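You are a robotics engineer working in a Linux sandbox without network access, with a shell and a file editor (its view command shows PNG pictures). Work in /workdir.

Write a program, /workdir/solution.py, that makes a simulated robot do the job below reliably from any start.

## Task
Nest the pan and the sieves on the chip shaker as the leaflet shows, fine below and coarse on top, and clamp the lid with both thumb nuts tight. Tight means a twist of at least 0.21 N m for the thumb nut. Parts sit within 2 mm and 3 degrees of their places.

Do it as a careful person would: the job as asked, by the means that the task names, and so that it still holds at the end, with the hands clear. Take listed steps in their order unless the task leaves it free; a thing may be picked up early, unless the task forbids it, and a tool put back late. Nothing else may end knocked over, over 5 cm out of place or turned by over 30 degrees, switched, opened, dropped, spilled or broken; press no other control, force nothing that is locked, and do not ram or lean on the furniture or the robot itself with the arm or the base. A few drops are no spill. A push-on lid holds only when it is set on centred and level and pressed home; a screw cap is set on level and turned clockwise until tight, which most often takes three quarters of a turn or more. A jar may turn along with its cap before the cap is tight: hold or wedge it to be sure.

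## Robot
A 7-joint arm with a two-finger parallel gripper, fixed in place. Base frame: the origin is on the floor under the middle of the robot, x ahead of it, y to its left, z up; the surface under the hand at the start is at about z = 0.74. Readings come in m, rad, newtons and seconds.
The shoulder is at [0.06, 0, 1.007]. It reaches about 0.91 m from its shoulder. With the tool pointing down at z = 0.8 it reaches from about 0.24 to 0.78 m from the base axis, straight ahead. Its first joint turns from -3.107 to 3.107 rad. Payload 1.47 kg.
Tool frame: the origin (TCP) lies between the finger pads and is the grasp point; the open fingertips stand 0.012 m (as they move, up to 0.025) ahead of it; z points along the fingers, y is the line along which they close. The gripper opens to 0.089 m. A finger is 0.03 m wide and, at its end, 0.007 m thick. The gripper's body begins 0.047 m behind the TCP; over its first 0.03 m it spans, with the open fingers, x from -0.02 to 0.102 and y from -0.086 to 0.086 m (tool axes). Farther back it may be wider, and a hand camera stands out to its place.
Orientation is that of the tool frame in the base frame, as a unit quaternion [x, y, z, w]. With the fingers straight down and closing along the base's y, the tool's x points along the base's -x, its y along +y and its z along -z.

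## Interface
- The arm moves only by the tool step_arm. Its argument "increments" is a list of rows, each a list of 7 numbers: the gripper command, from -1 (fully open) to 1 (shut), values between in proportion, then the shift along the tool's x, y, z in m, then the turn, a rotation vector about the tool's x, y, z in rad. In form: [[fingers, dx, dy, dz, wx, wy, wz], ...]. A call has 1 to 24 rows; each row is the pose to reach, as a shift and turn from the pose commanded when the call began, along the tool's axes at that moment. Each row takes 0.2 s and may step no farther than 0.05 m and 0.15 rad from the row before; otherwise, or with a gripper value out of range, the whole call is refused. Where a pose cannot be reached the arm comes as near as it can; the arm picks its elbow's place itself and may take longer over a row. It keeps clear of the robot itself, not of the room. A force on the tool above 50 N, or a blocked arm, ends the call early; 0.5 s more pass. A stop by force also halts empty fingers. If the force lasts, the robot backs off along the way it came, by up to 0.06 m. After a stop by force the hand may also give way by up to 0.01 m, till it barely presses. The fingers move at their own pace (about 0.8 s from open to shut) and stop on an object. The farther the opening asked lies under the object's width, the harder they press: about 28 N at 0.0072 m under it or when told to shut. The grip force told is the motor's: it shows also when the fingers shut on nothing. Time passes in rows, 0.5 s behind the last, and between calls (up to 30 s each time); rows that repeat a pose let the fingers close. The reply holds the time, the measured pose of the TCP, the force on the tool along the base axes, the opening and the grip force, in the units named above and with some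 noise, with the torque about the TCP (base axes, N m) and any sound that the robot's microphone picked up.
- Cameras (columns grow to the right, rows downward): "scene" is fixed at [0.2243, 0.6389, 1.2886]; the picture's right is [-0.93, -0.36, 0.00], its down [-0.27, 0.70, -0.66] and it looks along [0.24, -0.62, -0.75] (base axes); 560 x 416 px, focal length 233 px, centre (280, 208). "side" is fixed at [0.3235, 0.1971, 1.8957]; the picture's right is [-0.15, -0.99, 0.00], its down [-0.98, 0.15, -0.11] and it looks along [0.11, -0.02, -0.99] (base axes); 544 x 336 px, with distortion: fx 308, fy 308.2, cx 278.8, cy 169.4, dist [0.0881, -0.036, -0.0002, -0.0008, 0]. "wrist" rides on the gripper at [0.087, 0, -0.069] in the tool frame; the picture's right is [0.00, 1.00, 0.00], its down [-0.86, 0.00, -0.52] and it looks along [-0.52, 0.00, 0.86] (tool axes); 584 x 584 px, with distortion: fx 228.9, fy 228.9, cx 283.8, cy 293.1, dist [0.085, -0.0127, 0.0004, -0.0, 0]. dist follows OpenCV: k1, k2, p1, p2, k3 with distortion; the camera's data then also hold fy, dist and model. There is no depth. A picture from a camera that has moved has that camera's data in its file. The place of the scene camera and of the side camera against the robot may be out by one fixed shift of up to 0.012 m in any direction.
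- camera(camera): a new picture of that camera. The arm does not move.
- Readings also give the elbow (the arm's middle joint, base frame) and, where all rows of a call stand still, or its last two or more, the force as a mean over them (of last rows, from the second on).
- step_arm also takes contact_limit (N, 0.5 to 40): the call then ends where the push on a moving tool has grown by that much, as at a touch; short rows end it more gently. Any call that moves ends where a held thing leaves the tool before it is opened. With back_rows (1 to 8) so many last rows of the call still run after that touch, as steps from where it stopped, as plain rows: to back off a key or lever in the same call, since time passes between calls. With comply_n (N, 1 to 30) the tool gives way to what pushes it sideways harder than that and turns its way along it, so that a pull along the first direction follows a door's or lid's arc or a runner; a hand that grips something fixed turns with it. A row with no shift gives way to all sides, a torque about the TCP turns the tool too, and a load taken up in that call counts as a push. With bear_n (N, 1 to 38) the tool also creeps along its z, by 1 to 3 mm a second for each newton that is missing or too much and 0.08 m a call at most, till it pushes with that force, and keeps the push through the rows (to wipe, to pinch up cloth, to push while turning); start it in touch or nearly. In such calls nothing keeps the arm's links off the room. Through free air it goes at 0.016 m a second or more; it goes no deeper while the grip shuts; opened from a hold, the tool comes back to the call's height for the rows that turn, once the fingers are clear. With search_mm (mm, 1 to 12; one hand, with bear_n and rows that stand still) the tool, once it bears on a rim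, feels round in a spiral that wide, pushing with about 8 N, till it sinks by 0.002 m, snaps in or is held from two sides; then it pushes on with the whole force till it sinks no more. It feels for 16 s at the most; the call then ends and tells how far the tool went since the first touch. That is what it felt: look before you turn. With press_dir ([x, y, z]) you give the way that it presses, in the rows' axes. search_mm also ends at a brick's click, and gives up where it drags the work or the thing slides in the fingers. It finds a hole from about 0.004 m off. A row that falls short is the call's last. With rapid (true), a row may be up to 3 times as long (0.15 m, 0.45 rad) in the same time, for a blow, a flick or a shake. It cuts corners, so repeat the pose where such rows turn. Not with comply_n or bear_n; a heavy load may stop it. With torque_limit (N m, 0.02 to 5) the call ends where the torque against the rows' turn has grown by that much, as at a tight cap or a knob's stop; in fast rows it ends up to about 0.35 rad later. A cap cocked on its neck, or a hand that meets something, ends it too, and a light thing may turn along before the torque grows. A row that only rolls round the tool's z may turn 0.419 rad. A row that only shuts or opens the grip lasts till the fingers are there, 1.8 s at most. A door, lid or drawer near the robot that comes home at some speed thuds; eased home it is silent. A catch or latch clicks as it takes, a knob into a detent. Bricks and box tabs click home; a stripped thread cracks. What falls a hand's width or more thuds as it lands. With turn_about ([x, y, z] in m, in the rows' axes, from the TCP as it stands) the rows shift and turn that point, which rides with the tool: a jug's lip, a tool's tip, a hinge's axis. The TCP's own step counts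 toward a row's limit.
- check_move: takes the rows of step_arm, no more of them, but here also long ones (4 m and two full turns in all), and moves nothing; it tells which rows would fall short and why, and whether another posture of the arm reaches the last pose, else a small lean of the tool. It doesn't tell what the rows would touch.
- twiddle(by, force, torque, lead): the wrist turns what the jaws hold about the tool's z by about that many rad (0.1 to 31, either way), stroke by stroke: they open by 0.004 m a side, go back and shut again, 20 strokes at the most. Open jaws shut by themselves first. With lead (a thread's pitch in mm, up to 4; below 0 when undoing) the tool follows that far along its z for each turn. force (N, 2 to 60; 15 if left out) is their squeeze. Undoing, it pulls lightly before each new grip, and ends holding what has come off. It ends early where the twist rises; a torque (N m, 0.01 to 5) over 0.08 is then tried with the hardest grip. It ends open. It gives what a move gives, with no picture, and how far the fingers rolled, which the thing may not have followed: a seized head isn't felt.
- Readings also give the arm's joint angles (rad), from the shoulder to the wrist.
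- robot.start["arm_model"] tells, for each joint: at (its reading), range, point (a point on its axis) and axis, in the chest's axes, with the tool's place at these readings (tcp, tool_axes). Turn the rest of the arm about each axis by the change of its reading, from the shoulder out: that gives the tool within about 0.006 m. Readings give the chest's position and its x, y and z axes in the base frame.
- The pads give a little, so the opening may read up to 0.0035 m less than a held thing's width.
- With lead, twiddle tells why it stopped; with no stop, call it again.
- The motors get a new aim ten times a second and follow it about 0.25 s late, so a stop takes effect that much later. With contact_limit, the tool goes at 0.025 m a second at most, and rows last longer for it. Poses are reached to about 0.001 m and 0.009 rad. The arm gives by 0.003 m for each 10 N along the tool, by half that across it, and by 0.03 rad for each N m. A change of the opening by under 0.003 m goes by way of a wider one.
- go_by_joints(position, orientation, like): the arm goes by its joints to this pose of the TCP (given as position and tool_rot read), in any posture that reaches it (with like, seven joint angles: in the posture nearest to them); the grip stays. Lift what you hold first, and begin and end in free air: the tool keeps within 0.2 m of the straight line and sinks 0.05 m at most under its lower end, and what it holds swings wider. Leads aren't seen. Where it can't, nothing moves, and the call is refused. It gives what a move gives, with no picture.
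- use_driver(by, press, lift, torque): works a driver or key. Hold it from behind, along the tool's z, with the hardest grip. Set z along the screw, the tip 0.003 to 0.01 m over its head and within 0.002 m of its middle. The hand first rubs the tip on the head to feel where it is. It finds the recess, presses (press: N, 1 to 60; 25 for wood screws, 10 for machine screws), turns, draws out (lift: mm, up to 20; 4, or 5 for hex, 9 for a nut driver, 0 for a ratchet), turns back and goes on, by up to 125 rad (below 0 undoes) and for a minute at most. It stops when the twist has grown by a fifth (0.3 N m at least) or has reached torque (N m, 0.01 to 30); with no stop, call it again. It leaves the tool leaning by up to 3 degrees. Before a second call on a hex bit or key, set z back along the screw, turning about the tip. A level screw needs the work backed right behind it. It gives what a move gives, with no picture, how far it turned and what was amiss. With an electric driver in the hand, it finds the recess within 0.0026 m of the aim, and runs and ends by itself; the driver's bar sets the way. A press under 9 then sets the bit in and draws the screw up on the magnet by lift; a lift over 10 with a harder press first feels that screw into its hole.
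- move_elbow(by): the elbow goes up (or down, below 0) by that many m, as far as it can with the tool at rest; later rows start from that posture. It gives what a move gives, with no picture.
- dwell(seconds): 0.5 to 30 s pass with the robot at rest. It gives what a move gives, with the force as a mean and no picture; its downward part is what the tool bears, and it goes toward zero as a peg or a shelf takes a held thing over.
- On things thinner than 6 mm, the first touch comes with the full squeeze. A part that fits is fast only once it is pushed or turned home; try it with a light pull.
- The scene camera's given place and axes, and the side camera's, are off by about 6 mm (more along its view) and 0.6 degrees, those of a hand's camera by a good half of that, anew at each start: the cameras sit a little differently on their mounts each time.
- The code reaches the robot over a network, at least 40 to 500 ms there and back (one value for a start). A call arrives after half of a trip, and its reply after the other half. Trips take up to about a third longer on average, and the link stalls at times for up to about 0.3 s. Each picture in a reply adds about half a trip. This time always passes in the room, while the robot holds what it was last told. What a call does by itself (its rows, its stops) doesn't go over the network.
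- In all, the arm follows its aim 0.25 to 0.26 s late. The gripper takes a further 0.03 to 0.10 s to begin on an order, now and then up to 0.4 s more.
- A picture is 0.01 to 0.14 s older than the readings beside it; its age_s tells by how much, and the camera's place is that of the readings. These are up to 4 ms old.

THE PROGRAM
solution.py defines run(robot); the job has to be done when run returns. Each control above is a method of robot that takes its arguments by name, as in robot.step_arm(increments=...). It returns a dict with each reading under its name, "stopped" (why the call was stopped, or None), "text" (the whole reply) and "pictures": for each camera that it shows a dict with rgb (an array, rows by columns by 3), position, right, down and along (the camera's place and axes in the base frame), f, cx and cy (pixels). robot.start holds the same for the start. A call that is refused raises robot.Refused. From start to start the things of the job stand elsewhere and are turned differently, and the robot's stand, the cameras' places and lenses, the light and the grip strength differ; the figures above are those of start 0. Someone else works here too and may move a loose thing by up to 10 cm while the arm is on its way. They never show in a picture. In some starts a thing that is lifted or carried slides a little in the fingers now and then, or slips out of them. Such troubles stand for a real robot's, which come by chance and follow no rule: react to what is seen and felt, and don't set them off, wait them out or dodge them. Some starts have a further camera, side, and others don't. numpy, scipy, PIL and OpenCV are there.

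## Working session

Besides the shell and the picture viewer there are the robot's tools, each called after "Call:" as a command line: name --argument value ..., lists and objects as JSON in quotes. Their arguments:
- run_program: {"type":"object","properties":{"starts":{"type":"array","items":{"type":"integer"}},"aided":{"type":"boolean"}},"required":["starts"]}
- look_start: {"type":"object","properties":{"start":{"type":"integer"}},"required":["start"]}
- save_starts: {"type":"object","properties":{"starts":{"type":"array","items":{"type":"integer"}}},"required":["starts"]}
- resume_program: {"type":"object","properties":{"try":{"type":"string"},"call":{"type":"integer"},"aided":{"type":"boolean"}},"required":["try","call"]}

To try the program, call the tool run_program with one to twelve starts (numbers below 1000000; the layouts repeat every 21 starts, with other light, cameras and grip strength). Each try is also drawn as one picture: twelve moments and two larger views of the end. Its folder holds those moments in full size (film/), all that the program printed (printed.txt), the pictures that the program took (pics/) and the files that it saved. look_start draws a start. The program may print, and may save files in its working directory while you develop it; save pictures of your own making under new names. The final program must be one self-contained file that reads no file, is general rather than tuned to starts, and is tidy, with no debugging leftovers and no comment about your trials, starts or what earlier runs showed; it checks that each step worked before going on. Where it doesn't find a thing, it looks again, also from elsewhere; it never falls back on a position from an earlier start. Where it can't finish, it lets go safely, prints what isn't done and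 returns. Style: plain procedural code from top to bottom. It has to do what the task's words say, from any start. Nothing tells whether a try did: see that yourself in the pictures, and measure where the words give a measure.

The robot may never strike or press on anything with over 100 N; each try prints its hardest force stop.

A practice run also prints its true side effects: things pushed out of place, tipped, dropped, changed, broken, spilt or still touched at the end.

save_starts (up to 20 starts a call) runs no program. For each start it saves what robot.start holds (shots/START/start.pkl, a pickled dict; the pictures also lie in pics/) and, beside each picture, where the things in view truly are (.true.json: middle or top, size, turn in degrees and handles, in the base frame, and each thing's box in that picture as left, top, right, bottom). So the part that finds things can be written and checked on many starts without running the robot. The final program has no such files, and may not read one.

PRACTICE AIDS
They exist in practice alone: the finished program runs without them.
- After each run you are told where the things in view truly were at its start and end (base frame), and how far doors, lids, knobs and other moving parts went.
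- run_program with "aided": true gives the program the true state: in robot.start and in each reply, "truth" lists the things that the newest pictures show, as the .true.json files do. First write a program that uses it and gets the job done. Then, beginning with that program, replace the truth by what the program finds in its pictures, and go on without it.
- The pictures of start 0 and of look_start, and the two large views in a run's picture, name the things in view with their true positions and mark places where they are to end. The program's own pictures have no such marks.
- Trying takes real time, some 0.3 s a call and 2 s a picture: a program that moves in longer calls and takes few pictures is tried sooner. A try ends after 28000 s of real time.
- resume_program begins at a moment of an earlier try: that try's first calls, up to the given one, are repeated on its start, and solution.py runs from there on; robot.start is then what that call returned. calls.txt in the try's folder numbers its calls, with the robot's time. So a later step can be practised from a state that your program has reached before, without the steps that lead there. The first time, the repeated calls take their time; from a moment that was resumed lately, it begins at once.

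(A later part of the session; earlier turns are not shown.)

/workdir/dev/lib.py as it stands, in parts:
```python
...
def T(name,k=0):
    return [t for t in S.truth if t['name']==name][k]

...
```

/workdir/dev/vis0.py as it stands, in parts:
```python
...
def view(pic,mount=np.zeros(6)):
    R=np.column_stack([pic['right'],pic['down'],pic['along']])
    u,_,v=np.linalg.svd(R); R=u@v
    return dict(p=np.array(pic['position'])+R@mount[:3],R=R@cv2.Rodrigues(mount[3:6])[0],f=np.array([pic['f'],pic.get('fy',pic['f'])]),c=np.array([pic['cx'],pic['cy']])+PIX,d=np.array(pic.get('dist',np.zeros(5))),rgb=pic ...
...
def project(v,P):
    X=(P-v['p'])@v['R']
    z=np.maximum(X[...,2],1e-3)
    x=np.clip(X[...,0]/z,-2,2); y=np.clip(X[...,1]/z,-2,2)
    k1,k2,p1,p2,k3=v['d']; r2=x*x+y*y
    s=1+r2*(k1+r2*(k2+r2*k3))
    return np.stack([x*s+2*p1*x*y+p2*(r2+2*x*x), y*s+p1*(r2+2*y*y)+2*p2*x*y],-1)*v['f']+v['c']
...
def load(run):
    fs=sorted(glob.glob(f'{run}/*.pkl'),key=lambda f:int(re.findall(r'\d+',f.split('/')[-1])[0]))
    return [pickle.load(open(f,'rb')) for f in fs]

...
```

```bash
cd /workdir; cat dev/ex6.py; ls runs/011_start9 runs/011_start9/*/ | head -80; cat > t9.py <<'E'
import sys; sys.path.insert(0,'dev')
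from vis0 import *
ims=[]
for i in range(10,17):
    r=pickle.load(open(f'runs/011_start9/g{i}.pkl','rb'))
    pic=r['pictures']['scene']; st=r['state']
    v=view(pic); p=np.array(st['position']); R=Rot.from_quat(st['tool_rot']).as_matrix()
    uv=project(v,p); print(i,p,uv,np.linalg.norm(p-v['p']), pic['rgb'].shape, pic['f'])
    ims.append(pic['rgb'][...,::-1])
cv2.imwrite('/tmp/a.png',np.vstack([np.hstack(ims[:3]),np.hstack(ims[3:6])]))
E
python3 t9.py
```

```text
def polar(az,r,z): return np.array([0.06+r*np.cos(az),r*np.sin(az),z])
def run(robot):
    init(robot)
    S.truth=robot.start['truth']
    p,R=pose(S.r)
    side=1 if p[1]>0 else -1
    if p[2]<1.09: goto([p[0],p[1],1.1],R,hold=0)
    k=0
    jgo(polar(0.85*side,0.5,1.12),down(0.85*side,0.35)); brief()
    for az in (0.85*side,0,-0.85*side):
        goto(polar(az,0.5,1.12),down(az,0.35),hold=3,step=0.048); brief(); shot(f's{k}'); k+=1
    sh=[t for t in S.truth if t['name']=='chip shaker']
    c=np.array(sh[0]['centre']); az=np.arctan2(c[1],c[0]-0.06); r=np.hypot(c[0]-0.06,c[1])
    for dy in (1.5*side,0,-1.5*side):
        R=down(az+dy)
        p=polar(az,min(r,0.64),1.03)-R[:,0]*(0.0 if dy==0 else -0.04)
        goto(p,R,hold=3,step=0.048,astep=0.148); brief(); shot(f's{k}'); k+=1
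    sc=robot.start['pictures']['scene']
    if abs(c[0]-0.559)<0.002:
        q=np.array(sc['position'])+0.36*np.array(sc['along']); q[2]=max(q[2]-0.08,0.98); print(q)
        az=np.arctan2(q[1],q[0]-0.06)
        goto(q+[0,0,0.05],down(az),g=gap(0.044),step=0.048)
        for j,dy in enumerate((-2.4,-1.6,-0.8,0,0.8,1.6,2.4)):
            goto(q,down(az+dy),hold=3,astep=0.148); brief(); shot(f'g{10+j}','scene')
runs/011_start9:
calls.txt
film
film.png
g10.pkl
g11.pkl
g12.pkl
g13.pkl
g14.pkl
g15.pkl
g16.pkl
pics
printed.txt
s0.pkl
s1.pkl
s2.pkl
s3.pkl
s4.pkl
s5.pkl
solution.py

runs/011_start9/film/:
00_0s.png
01_6s.png
02_13s.png
03_27s.png
04_34s.png
05_35s.png
06_37s.png
07_40s.png
08_43s.png
09_49s.png
10_52s.png
11_52s.png

runs/011_start9/pics/:
000_scene.json
000_scene.png
000_side.json
000_side.png
000_wrist.json
000_wrist.png
005_wrist.json
005_wrist.png
007_wrist.json
007_wrist.png
010_wrist.json
010_wrist.png
013_wrist.json
013_wrist.png
015_wrist.json
015_wrist.png
018_wrist.json
018_wrist.png
022_scene.json
022_scene.png
024_scene.json
024_scene.png
026_scene.json
026_scene.png
028_scene.json
028_scene.png
030_scene.json
030_scene.png
032_scene.json
032_scene.png
034_scene.json
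034_scene.png
10 [ 0.2971 -0.2248  0.9785] [281.0138 239.4333] 0.41397480599669345 (416, 560, 3) 246.6
11 [ 0.2934 -0.2277  0.9799] [279.3248 240.6067] 0.4104393499653755 (416, 560, 3) 246.6
12 [ 0.2956 -0.2268  0.9798] [280.4653 239.9787] 0.41146404460171243 (416, 560, 3) 246.6
13 [ 0.2947 -0.2273  0.9805] [280.0206 240.0298] 0.4104626292368161 (416, 560, 3) 246.6
14 [ 0.2942 -0.2282  0.9802] [279.8723 240.6119] 0.41003377909630817 (416, 560, 3) 246.6
15 [ 0.2947 -0.2264  0.9808] [279.8767 239.51  ] 0.4108068767681476 (416, 560, 3) 246.6
16 [ 0.2942 -0.2281  0.9795] [279.8565 240.8473] 0.41062632648187575 (416, 560, 3) 246.6
```

View /tmp/a.png

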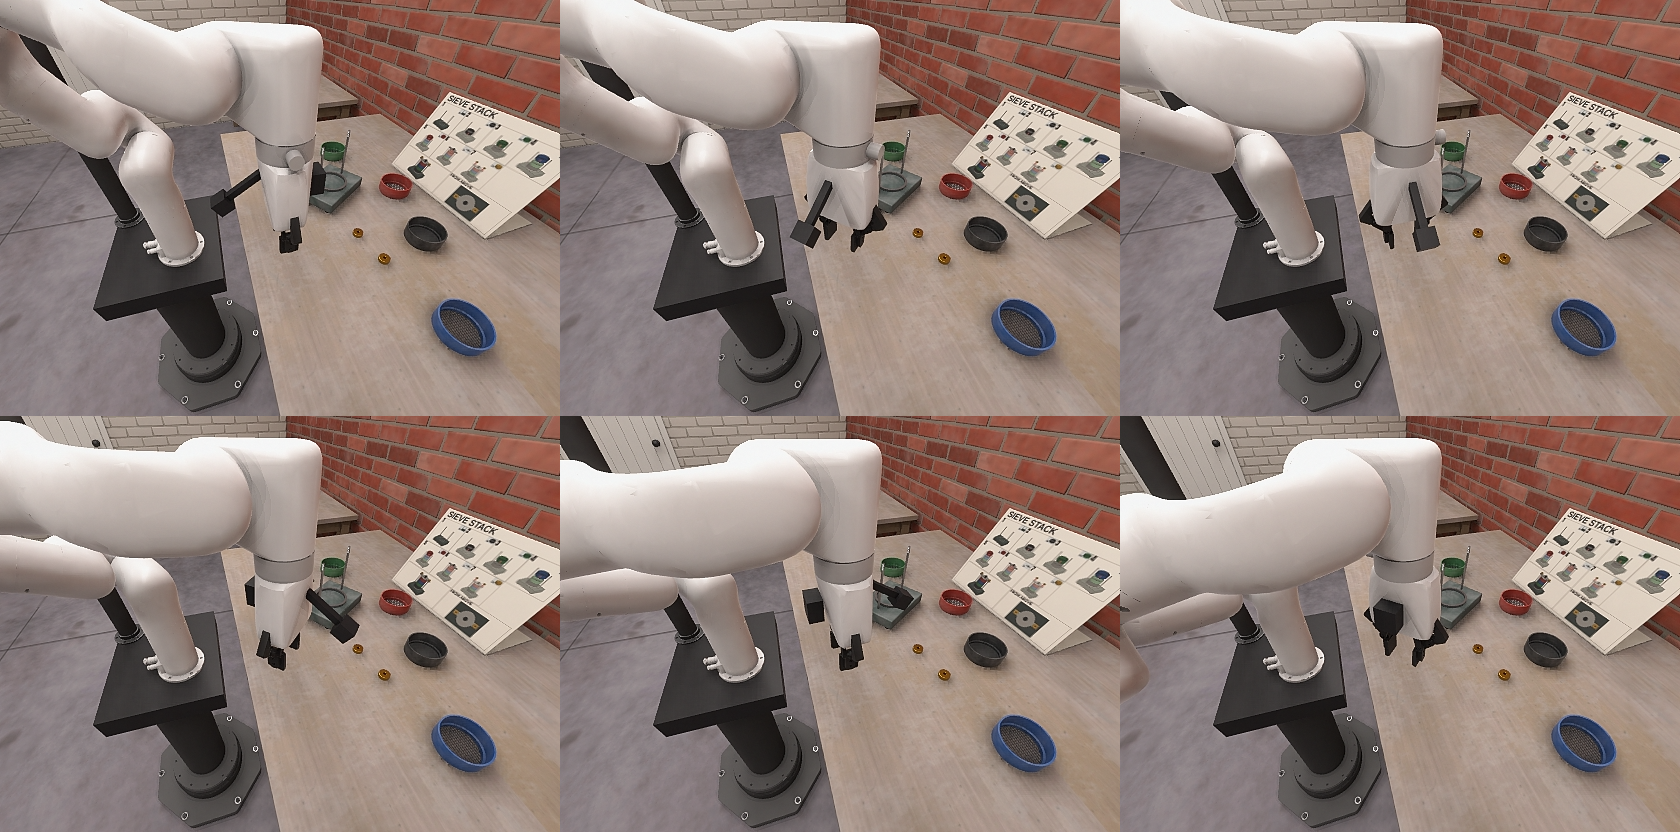

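```bash
cd /workdir; cat > t9.py <<'E'
import sys; sys.path.insert(0,'dev')
from vis0 import *
ims=[]
for i,ax in ((10,0),(14,0),(12,1),(16,1)):
    r=pickle.load(open(f'runs/011_start9/g{i}.pkl','rb'))
    pic=r['pictures']['scene']; st=r['state']
    v=view(pic); p=np.array(st['position']); R=Rot.from_quat(st['tool_rot']).as_matrix()
    print(i,R.T@(v['p']-p))
    res=0.0004
    a=np.arange(-0.12,0.12,res); z=np.arange(-0.3,0.05,res)
    P=p+a[None,:,None]*R[:,ax]+z[:,None,None]*R[:,2]
    uv=project(v,P).astype(np.float32)
    im=cv2.remap(pic['rgb'][...,::-1].copy(),uv[...,0],uv[...,1],cv2.INTER_CUBIC)
    for t in np.arange(-0.12,0.121,0.02):
        c=int((t+0.12)/res); cv2.line(im,(c,0),(c,len(z)),(0,255,0) if abs(t)>1e-6 else (0,0,255),1)
    for t in np.arange(-0.3,0.05,0.02):
        c=int((t+0.3)/res); cv2.line(im,(0,c),(len(a),c),(0,255,0) if abs(t)>1e-6 else (0,0,255),1); cv2.putText(im,f'{t*1000:.0f}',(2,c-2),0,0.5,(255,0,0),1)
    ims.append(im)
cv2.imwrite('/tmp/a.png',np.hstack(ims[:3]))
E
python3 t9.py
```

```text
10 [ 0.0657 -0.2644 -0.3117]
14 [-0.0778  0.2561 -0.3107]
12 [ 0.259   0.0717 -0.3116]
16 [-0.2542 -0.0848 -0.3112]
```

View /tmp/a.png

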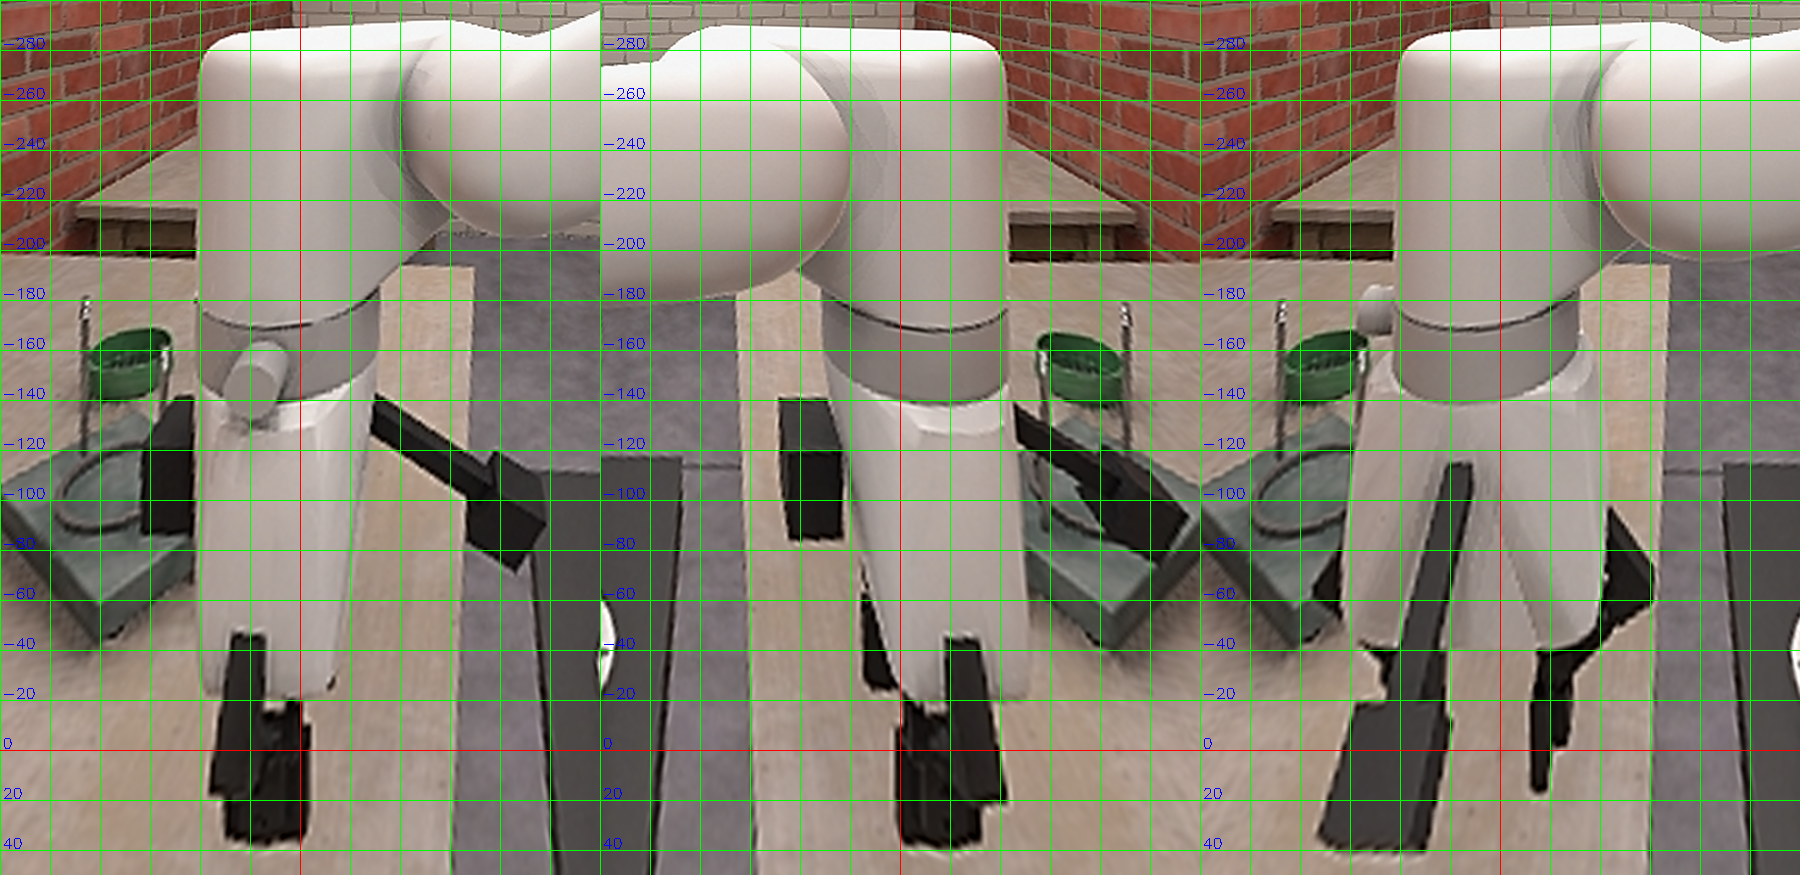

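```bash
cd /workdir; cat > t9.py <<'E'
import sys; sys.path.insert(0,'dev')
from vis0 import *
rows=[]
for s in sys.argv[1:]:
    rows.append(np.hstack([pickle.load(open(f'runs/011_start{s}/s{i}.pkl','rb'))['pictures']['wrist']['rgb'][:500,:,::-1] for i in range(3)]))
cv2.imwrite('/tmp/a.png',np.vstack(rows))
E
python3 t9.py 9 3 1
```

```text
(no output)
```

View /tmp/a.png

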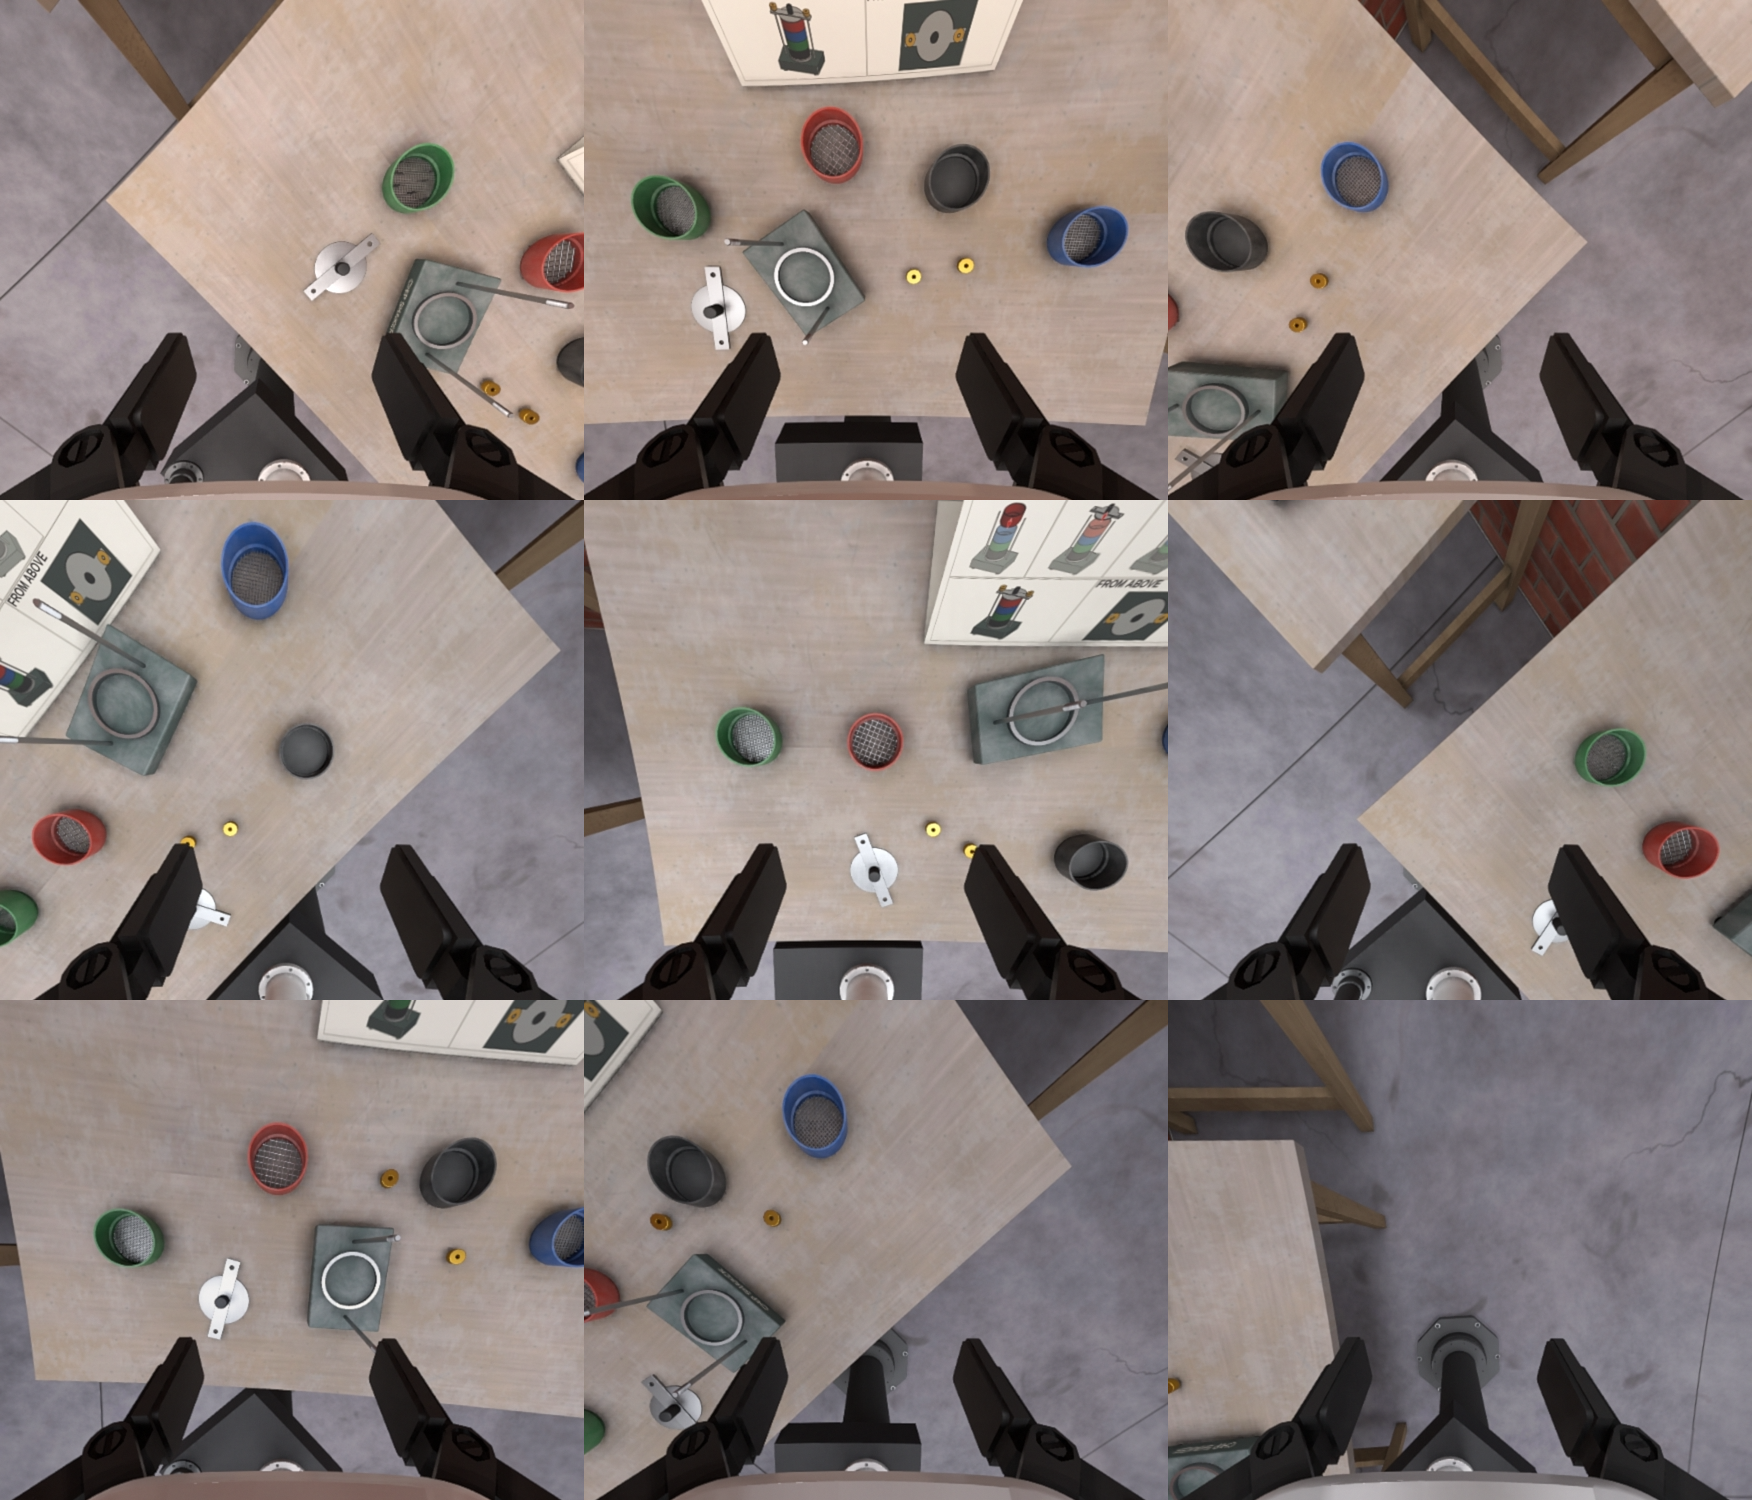

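```bash
cd /workdir; ls shots/0 shots/0/pics; python3 - <<'E'
import pickle,json,numpy as np,glob
np.set_printoptions(precision=3,suppress=True,linewidth=200)
print(json.load(open('shots/0/pics/000_scene.true.json')) if glob.glob('shots/0/pics/000_scene.true.json') else glob.glob('shots/0/**/*.true.json',recursive=True))
for s in range(21):
    st=pickle.load(open(f'shots/{s}/start.pkl','rb'))
    T={}
    for f in glob.glob(f'shots/{s}/**/*.true.json',recursive=True):
        d=json.load(open(f))
        d=d if isinstance(d,list) else d.get('things',d)
        for t in d: T[(t['name'],tuple(t['centre']))]=t
    p=st['position']
    az0=np.degrees(np.arctan2(p[1],p[0]-0.06))
    out=[]
    for (n,c),t in sorted(T.items()):
        out.append(f"{n[:6]}:{np.degrees(np.arctan2(c[1],c[0]-0.06)):4.0f}/{np.hypot(c[1],c[0]-0.06):.2f}")
    print(s,np.array(p),f'{az0:4.0f}',' '.join(out), list(st['pictures']))
E
```

```text
shots/0:
pics
start.pkl

shots/0/pics:
000_scene.json
000_scene.png
000_scene.true.json
000_side.json
000_side.png
000_side.true.json
000_wrist.json
000_wrist.png
000_wrist.true.json
{'time_s': 0.0, 'things': [{'name': 'chip shaker', 'centre': [0.674, 0.108, 0.844], 'size': [0.2, 0.14, 0.208], 'yaw': 137.0, 'tilt': 0, 'foot_top_z': [0.74, 0.947], 'box': [188, 106, 244, 194]}, {'name': 'catch pan', 'centre': [0.679, -0.118, 0.761], 'size': [0.102, 0.102, 0.042], 'yaw': -83.0, 'tilt': 0, 'foot_top_z': [0.74, 0.782], 'box': [230, 124, 256, 146]}, {'name': 'fine sieve', 'centre': [0.409, 0.519, 0.761], 'size': [0.102, 0.102, 0.042], 'yaw': 47.0, 'tilt': 0, 'foot_top_z': [0.74, 0.782], 'box': [194, 282, 246, 337]}, {'name': 'medium sieve', 'centre': [0.64, -0.309, 0.761], 'size': [0.102, 0.102, 0.042], 'yaw': -22.0, 'tilt': 0, 'foot_top_z': [0.74, 0.782], 'box':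 [258, 106, 281, 125]}, {'name': 'coarse sieve', 'centre': [0.728, 0.378, 0.761], 'size': [0.102, 0.102, 0.042], 'yaw': -45.0, 'tilt': 0, 'foot_top_z': [0.74, 0.782], 'box': [125, 201, 169, 237]}, {'name': 'clamp lid', 'centre': [0.53, 0.349, 0.755], 'size': [0.176, 0.106, 0.03], 'yaw': -14.0, 'tilt': 0, 'foot_top_z': [0.74, 0.77], 'box': [190, 218, 243, 256]}, {'name': 'thumb nut', 'centre': [0.493, 0.047, 0.748], 'size': [0.03, 0.03, 0.016], 'yaw': -170.0, 'tilt': 0, 'foot_top_z': [0.74, 0.756], 'box': [266, 168, 274, 175]}, {'name': 'thumb nut', 'centre': [0.385, -0.18, 0.748], 'size': [0.03, 0.03, 0.016], 'yaw': -145.0, 'tilt': 0, 'foot_top_z': [0.74, 0.756], 'box': [312, 141, 320, 147]}]}
0 [0.433 0.006 1.013]    1 catch : -11/0.63 chip s:  10/0.62 clamp :  37/0.59 coarse:  30/0.77 fine s:  56/0.63 medium: -28/0.66 thumb : -29/0.37 thumb :   6/0.44 ['scene', 'wrist', 'side']
1 [0.163 0.483 1.049]   78 catch :  25/0.75 chip s:  35/0.51 clamp :  65/0.47 coarse:  50/0.71 fine s:  75/0.64 medium:   7/0.77 thumb :  33/0.71 thumb :  17/0.64 ['scene', 'wrist', 'side']
2 [ 0.287 -0.425  1.049]  -62 catch : -39/0.76 chip s: -42/0.55 clamp : -25/0.31 coarse:  -6/0.71 fine s:   9/0.55 medium: -57/0.81 thumb : -56/0.65 thumb : -29/0.64 ['scene', 'wrist', 'side']
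3 [ 0.405 -0.34   1.045]  -45 catch : -53/0.55 chip s: -25/0.68 clamp :  -3/0.29 coarse:  -1/0.57 fine s:  21/0.62 medium: -45/0.83 thumb : -32/0.41 thumb : -19/0.42 ['scene', 'wrist', 'side']
4 [ 0.434 -0.311  1.018]  -40 catch : -43/0.75 chip s: -63/0.41 clamp : -20/0.44 coarse: -40/0.58 fine s: -13/0.70 medium: -73/0.71 thumb : -65/0.62 thumb : -60/0.69 ['scene', 'wrist', 'side']
5 [ 0.449 -0.113  1.108]  -16 catch : -30/0.79 chip s: -21/0.48 clamp :   9/0.33 coarse:  -0/0.69 fine s:   0/0.52 medium: -43/0.86 thumb : -57/0.48 thumb : -45/0.44 ['scene', 'wrist', 'side']
6 [ 0.306 -0.281  1.054]  -49 catch : -53/0.41 chip s: -20/0.60 clamp :  -5/0.33 coarse:  -0/0.67 fine s:  12/0.68 medium: -39/0.81 thumb : -23/0.40 thumb : -23/0.77 ['scene', 'wrist', 'side']
7 [ 0.446 -0.074  1.029]  -11 catch : -70/0.68 chip s: -54/0.60 clamp : -29/0.42 coarse: -26/0.67 fine s: -48/0.75 medium: -86/0.58 thumb : -64/0.41 thumb : -55/0.47 ['scene', 'wrist', 'side']
8 [ 0.44  -0.303  1.013]  -39 catch : -26/0.65 chip s: -51/0.52 clamp :   6/0.39 coarse:  -6/0.63 fine s:  14/0.70 medium: -40/0.88 thumb : -25/0.45 thumb : -16/0.54 ['scene', 'wrist', 'side']
9 [0.383 0.08  1.084]   14 catch : -13/0.69 chip s:  13/0.51 clamp :  36/0.53 coarse:   5/0.72 fine s:  30/0.71 medium: -35/0.69 thumb : -10/0.51 thumb : -20/0.55 ['scene', 'wrist', 'side']
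10 [0.381 0.263 1.105]   39 catch : -24/0.71 chip s: -10/0.63 clamp :  32/0.50 coarse:   9/0.65 fine s:  21/0.69 medium: -40/0.78 thumb : -34/0.43 thumb : -35/0.56 ['scene', 'wrist', 'side']
11 [0.449 0.112 1.01 ]   16 catch : -34/0.80 chip s: -18/0.61 clamp : -16/0.33 coarse:   2/0.70 fine s:  -4/0.48 medium: -55/0.64 thumb : -44/0.55 thumb : -39/0.70 ['scene', 'wrist', 'side']
12 [0.469 0.256 1.024]   32 catch : -27/0.84 chip s: -24/0.54 clamp :   7/0.43 coarse:   5/0.67 fine s:  23/0.67 medium: -43/0.60 thumb : -45/0.73 thumb : -25/0.71 ['scene', 'wrist', 'side']
13 [0.393 0.238 1.085]   36 catch :   6/0.67 chip s:   2/0.44 clamp :  28/0.49 coarse:  30/0.76 fine s:  43/0.60 medium: -31/0.40 thumb : -29/0.60 thumb :  -4/0.59 ['scene', 'wrist', 'side']
14 [0.409 0.274 1.085]   38 catch :  -7/0.61 chip s:  11/0.40 clamp :  37/0.54 coarse:   8/0.70 fine s:  30/0.77 medium: -23/0.67 thumb : -21/0.38 thumb : -14/0.52 ['scene', 'wrist', 'side']
15 [ 0.471 -0.235  1.034]  -30 catch : -34/0.73 chip s: -14/0.62 clamp :  16/0.40 coarse:   4/0.57 fine s:  20/0.63 medium: -42/0.51 thumb : -14/0.42 thumb : -29/0.58 ['scene', 'wrist', 'side']
16 [0.451 0.286 1.01 ]   36 catch :   1/0.38 chip s:   0/0.63 clamp :  39/0.52 coarse:  20/0.60 fine s:  29/0.73 medium: -36/0.49 thumb : -17/0.45 thumb : -24/0.64 ['scene', 'wrist', 'side']
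17 [0.399 0.293 1.06 ]   41 catch :  18/0.36 chip s:   9/0.51 clamp :  37/0.50 coarse:  10/0.68 fine s:  25/0.80 medium: -27/0.65 thumb : -23/0.46 thumb :  -6/0.65 ['scene', 'wrist', 'side']
18 [ 0.377 -0.317  1.023]  -45 catch : -37/0.75 chip s: -28/0.47 clamp :   3/0.33 coarse:  -1/0.60 fine s:  15/0.55 medium: -57/0.72 thumb : -30/0.65 thumb : -16/0.63 ['scene', 'wrist', 'side']
19 [0.384 0.258 1.093]   38 catch : -25/0.78 chip s:  -7/0.44 clamp :  23/0.47 coarse:  -9/0.65 fine s:  11/0.64 medium: -52/0.60 thumb : -43/0.66 thumb : -30/0.58 ['scene', 'wrist', 'side']
20 [0.237 0.314 1.066]   61 catch : -20/0.64 chip s:   5/0.51 clamp :  48/0.43 coarse:  32/0.72 fine s:  26/0.55 medium: -27/0.40 thumb :  19/0.38 thumb :   9/0.69 ['scene', 'wrist', 'side']
```

```bash
cd /workdir; ls runs/005_start18 runs/007_start18 runs/008_start18 runs/010_start18 | tr '\n' ' '; cat > t9.py <<'E'
import sys; sys.path.insert(0,'dev')
from vis0 import *
ims=[]
for s in sys.argv[1:]:
    im=pickle.load(open(f'runs/{s}.pkl','rb'))['pictures']['wrist']['rgb'][:500,:,::-1].copy()
    cv2.putText(im,s,(5,15),0,0.5,(0,0,255),1); ims.append(im)
while len(ims)%3: ims.append(ims[0]*0)
cv2.imwrite('/tmp/a.png',np.vstack([np.hstack(ims[i:i+3]) for i in range(0,len(ims),3)]))
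E
python3 t9.py 011_start9/s{3,4,5} 011_start3/s{3,4,5} 007_start18/a{2,4,6}
```

```text
runs/005_start18: cal0.pkl cal1.pkl cal2.pkl cal3.pkl cal4.pkl cal5.pkl cal6.pkl cal7.pkl cal8.pkl calls.txt clamp15.pkl clamp16.pkl clamp17.pkl coarse10.pkl coarse11.pkl coarse9.pkl film film.png fine12.pkl fine13.pkl fine14.pkl pics printed.txt solution.py thumb18.pkl thumb19.pkl thumb20.pkl  runs/007_start18: a0.pkl a1.pkl a2.pkl a3.pkl a4.pkl a5.pkl a6.pkl a7.pkl a8.pkl a9.pkl calls.txt film film.png pics printed.txt s4.pkl s5.pkl solution.py  runs/008_start18: b0.pkl b1.pkl b2.pkl c0.pkl c1.pkl c2.pkl c3.pkl calls.txt d0.pkl d1.pkl d2.pkl film film.png pics printed.txt solution.py  runs/010_start18: calls.txt d2.pkl e0.pkl e10.pkl e11.pkl e20.pkl e21.pkl e22.pkl film film.png pics printed.txt solution.py 
```

View /tmp/a.png

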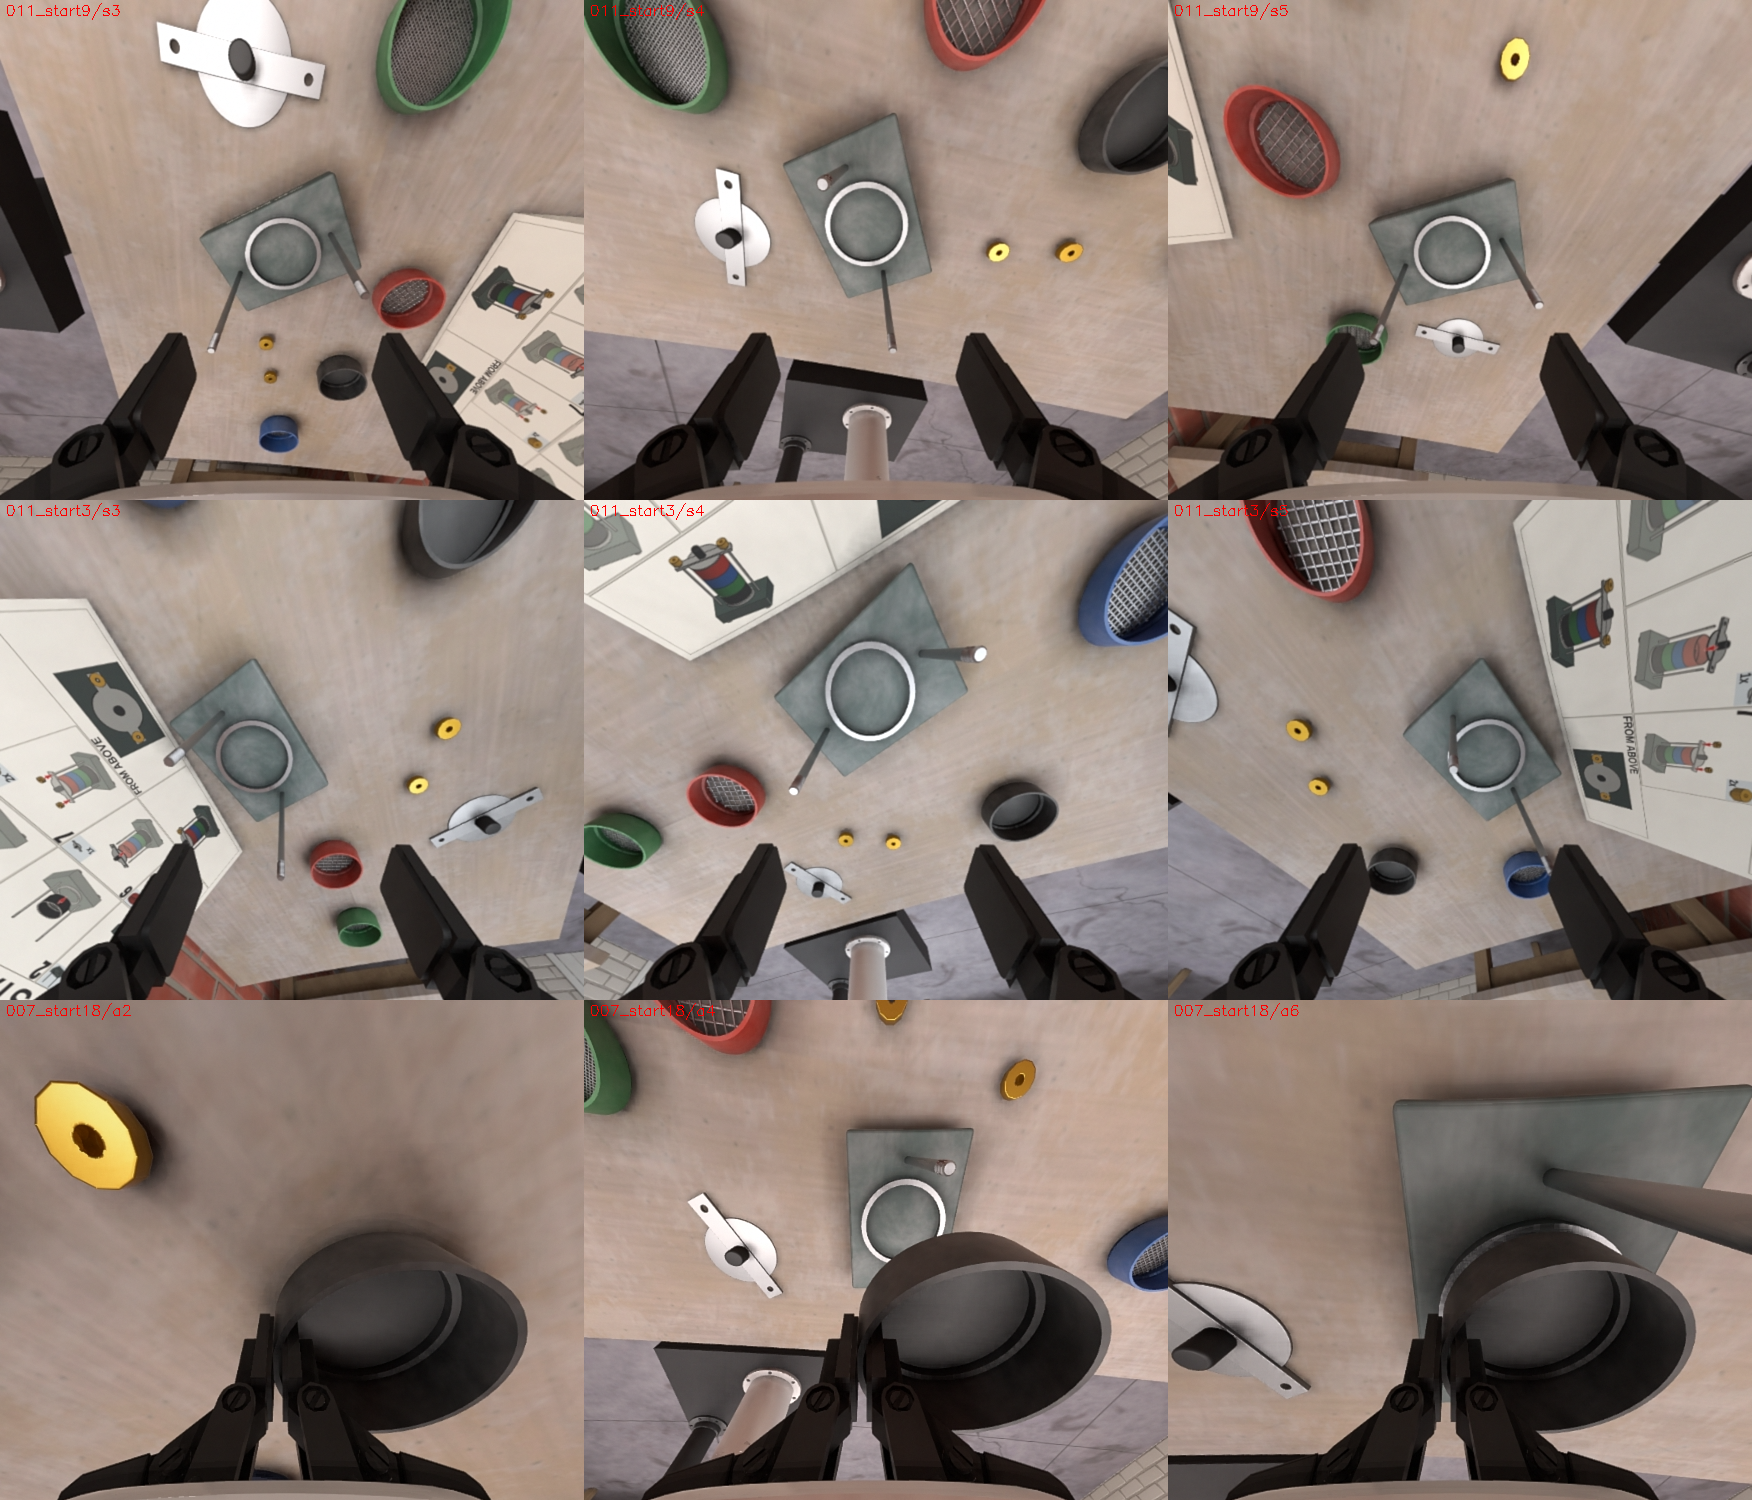

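```bash
cd /workdir; python3 t9.py 008_start18/{c0,c1,c3,d0,d1,d2} 010_start18/{e0,e11,e21}
```

```text
(no output)
```

View /tmp/a.png

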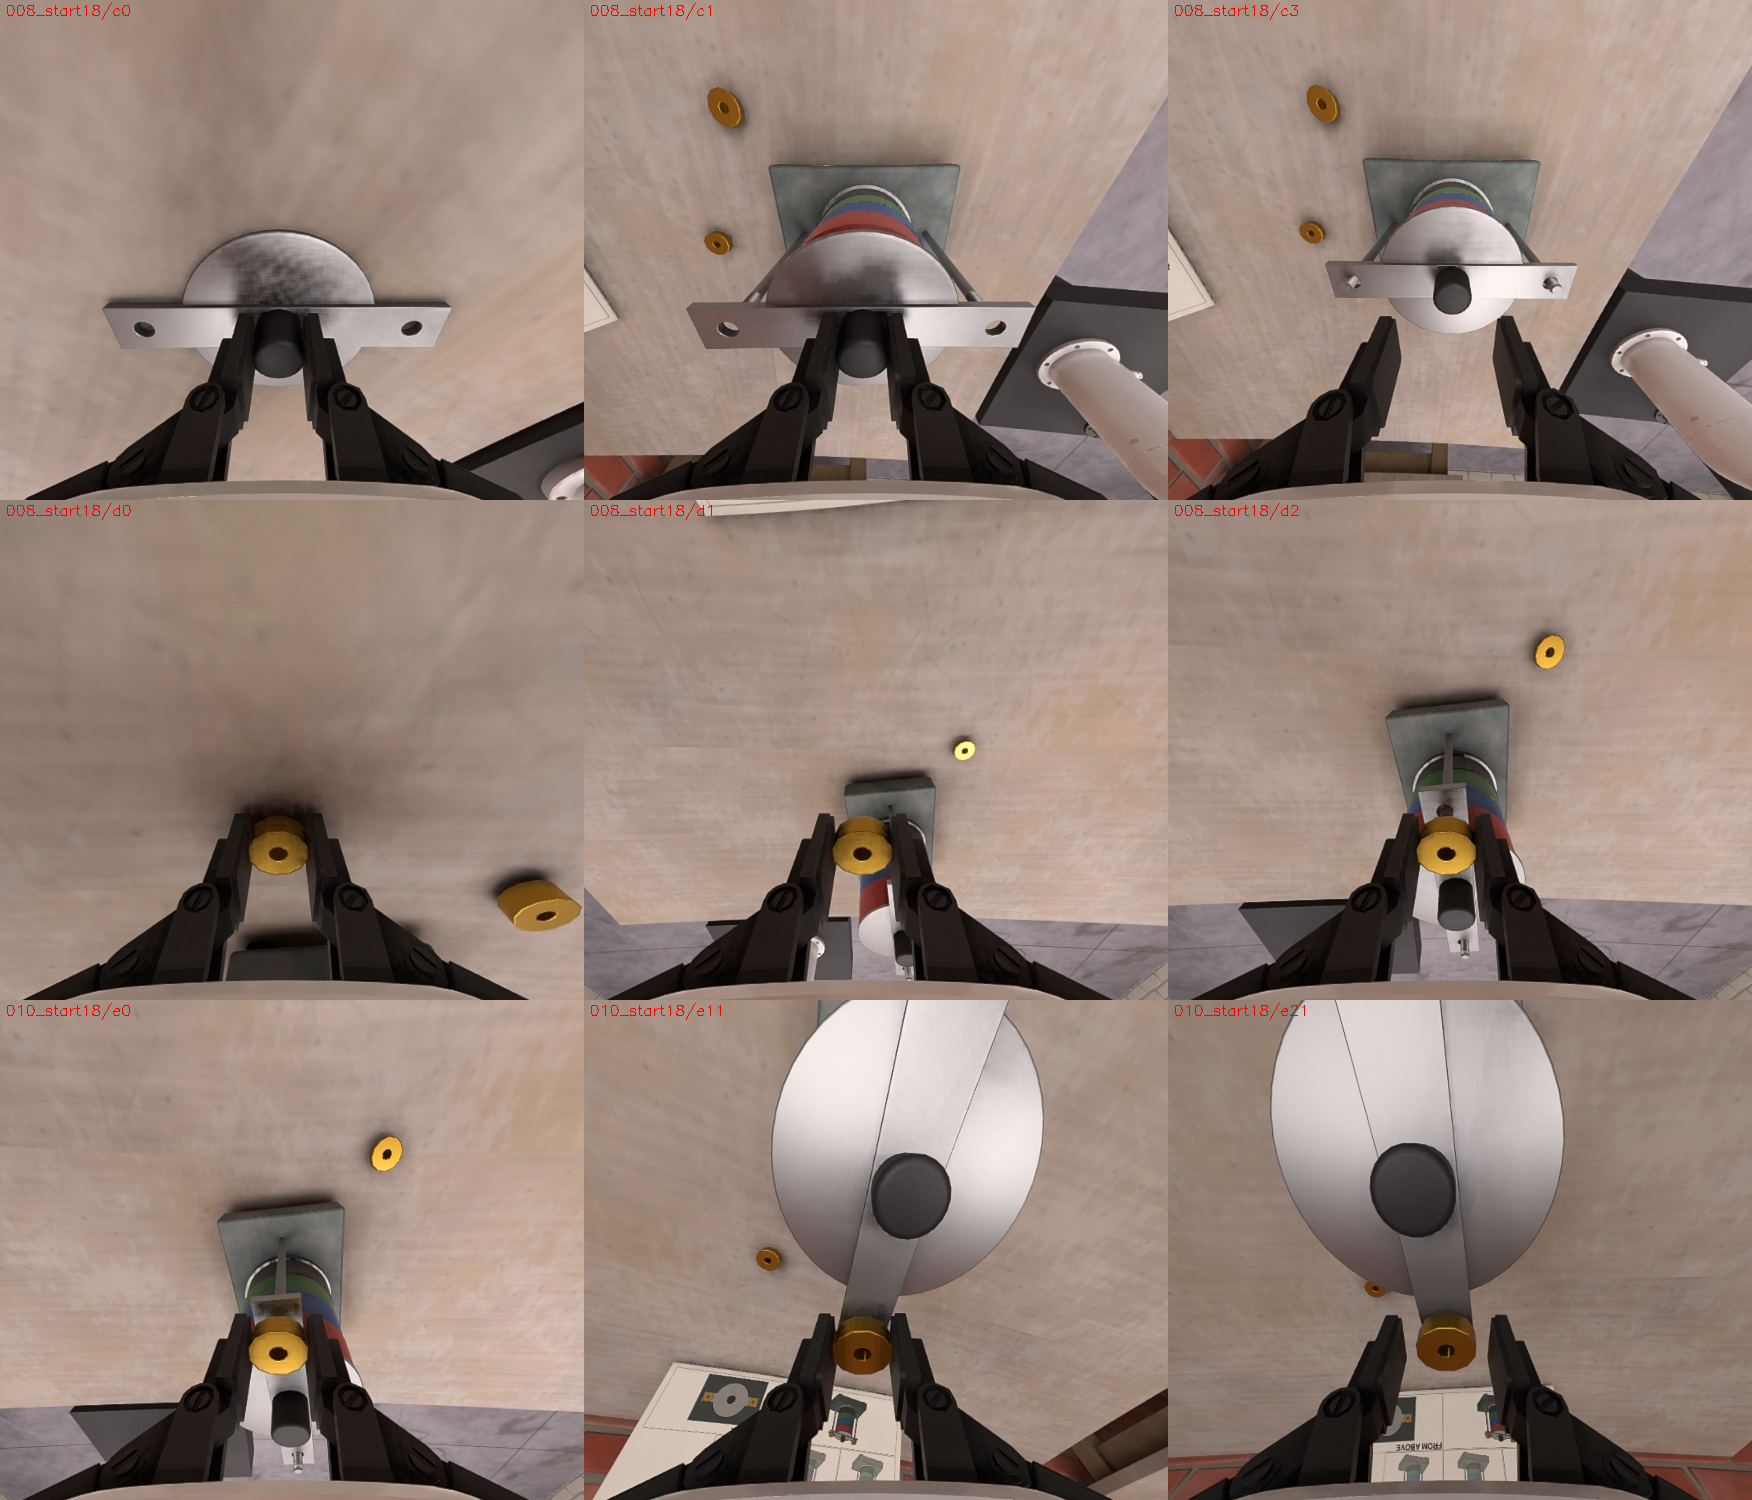

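```bash
cd /workdir; python3 - <<'E'
import pickle,cv2,numpy as np
def crop(f,x,y,h=45):
    im=pickle.load(open(f'runs/{f}.pkl','rb'))['pictures']['wrist']['rgb'][...,::-1]
    x=min(max(x,h),584-h)
    return cv2.resize(im[y-h:y+h,x-h:x+h],(540,540),interpolation=cv2.INTER_CUBIC)
a=[crop('008_start18/d0',540,405),crop('008_start18/d1',278,345),crop('008_start18/d0',278,345),crop('010_start18/e21',278,345),crop('007_start18/a2',92,135,65),crop('008_start18/c3',385,283,30)]
cv2.imwrite('/tmp/a.png',np.vstack([np.hstack(a[:3]),np.hstack(a[3:])]))
E
```

```text
(no output)
```

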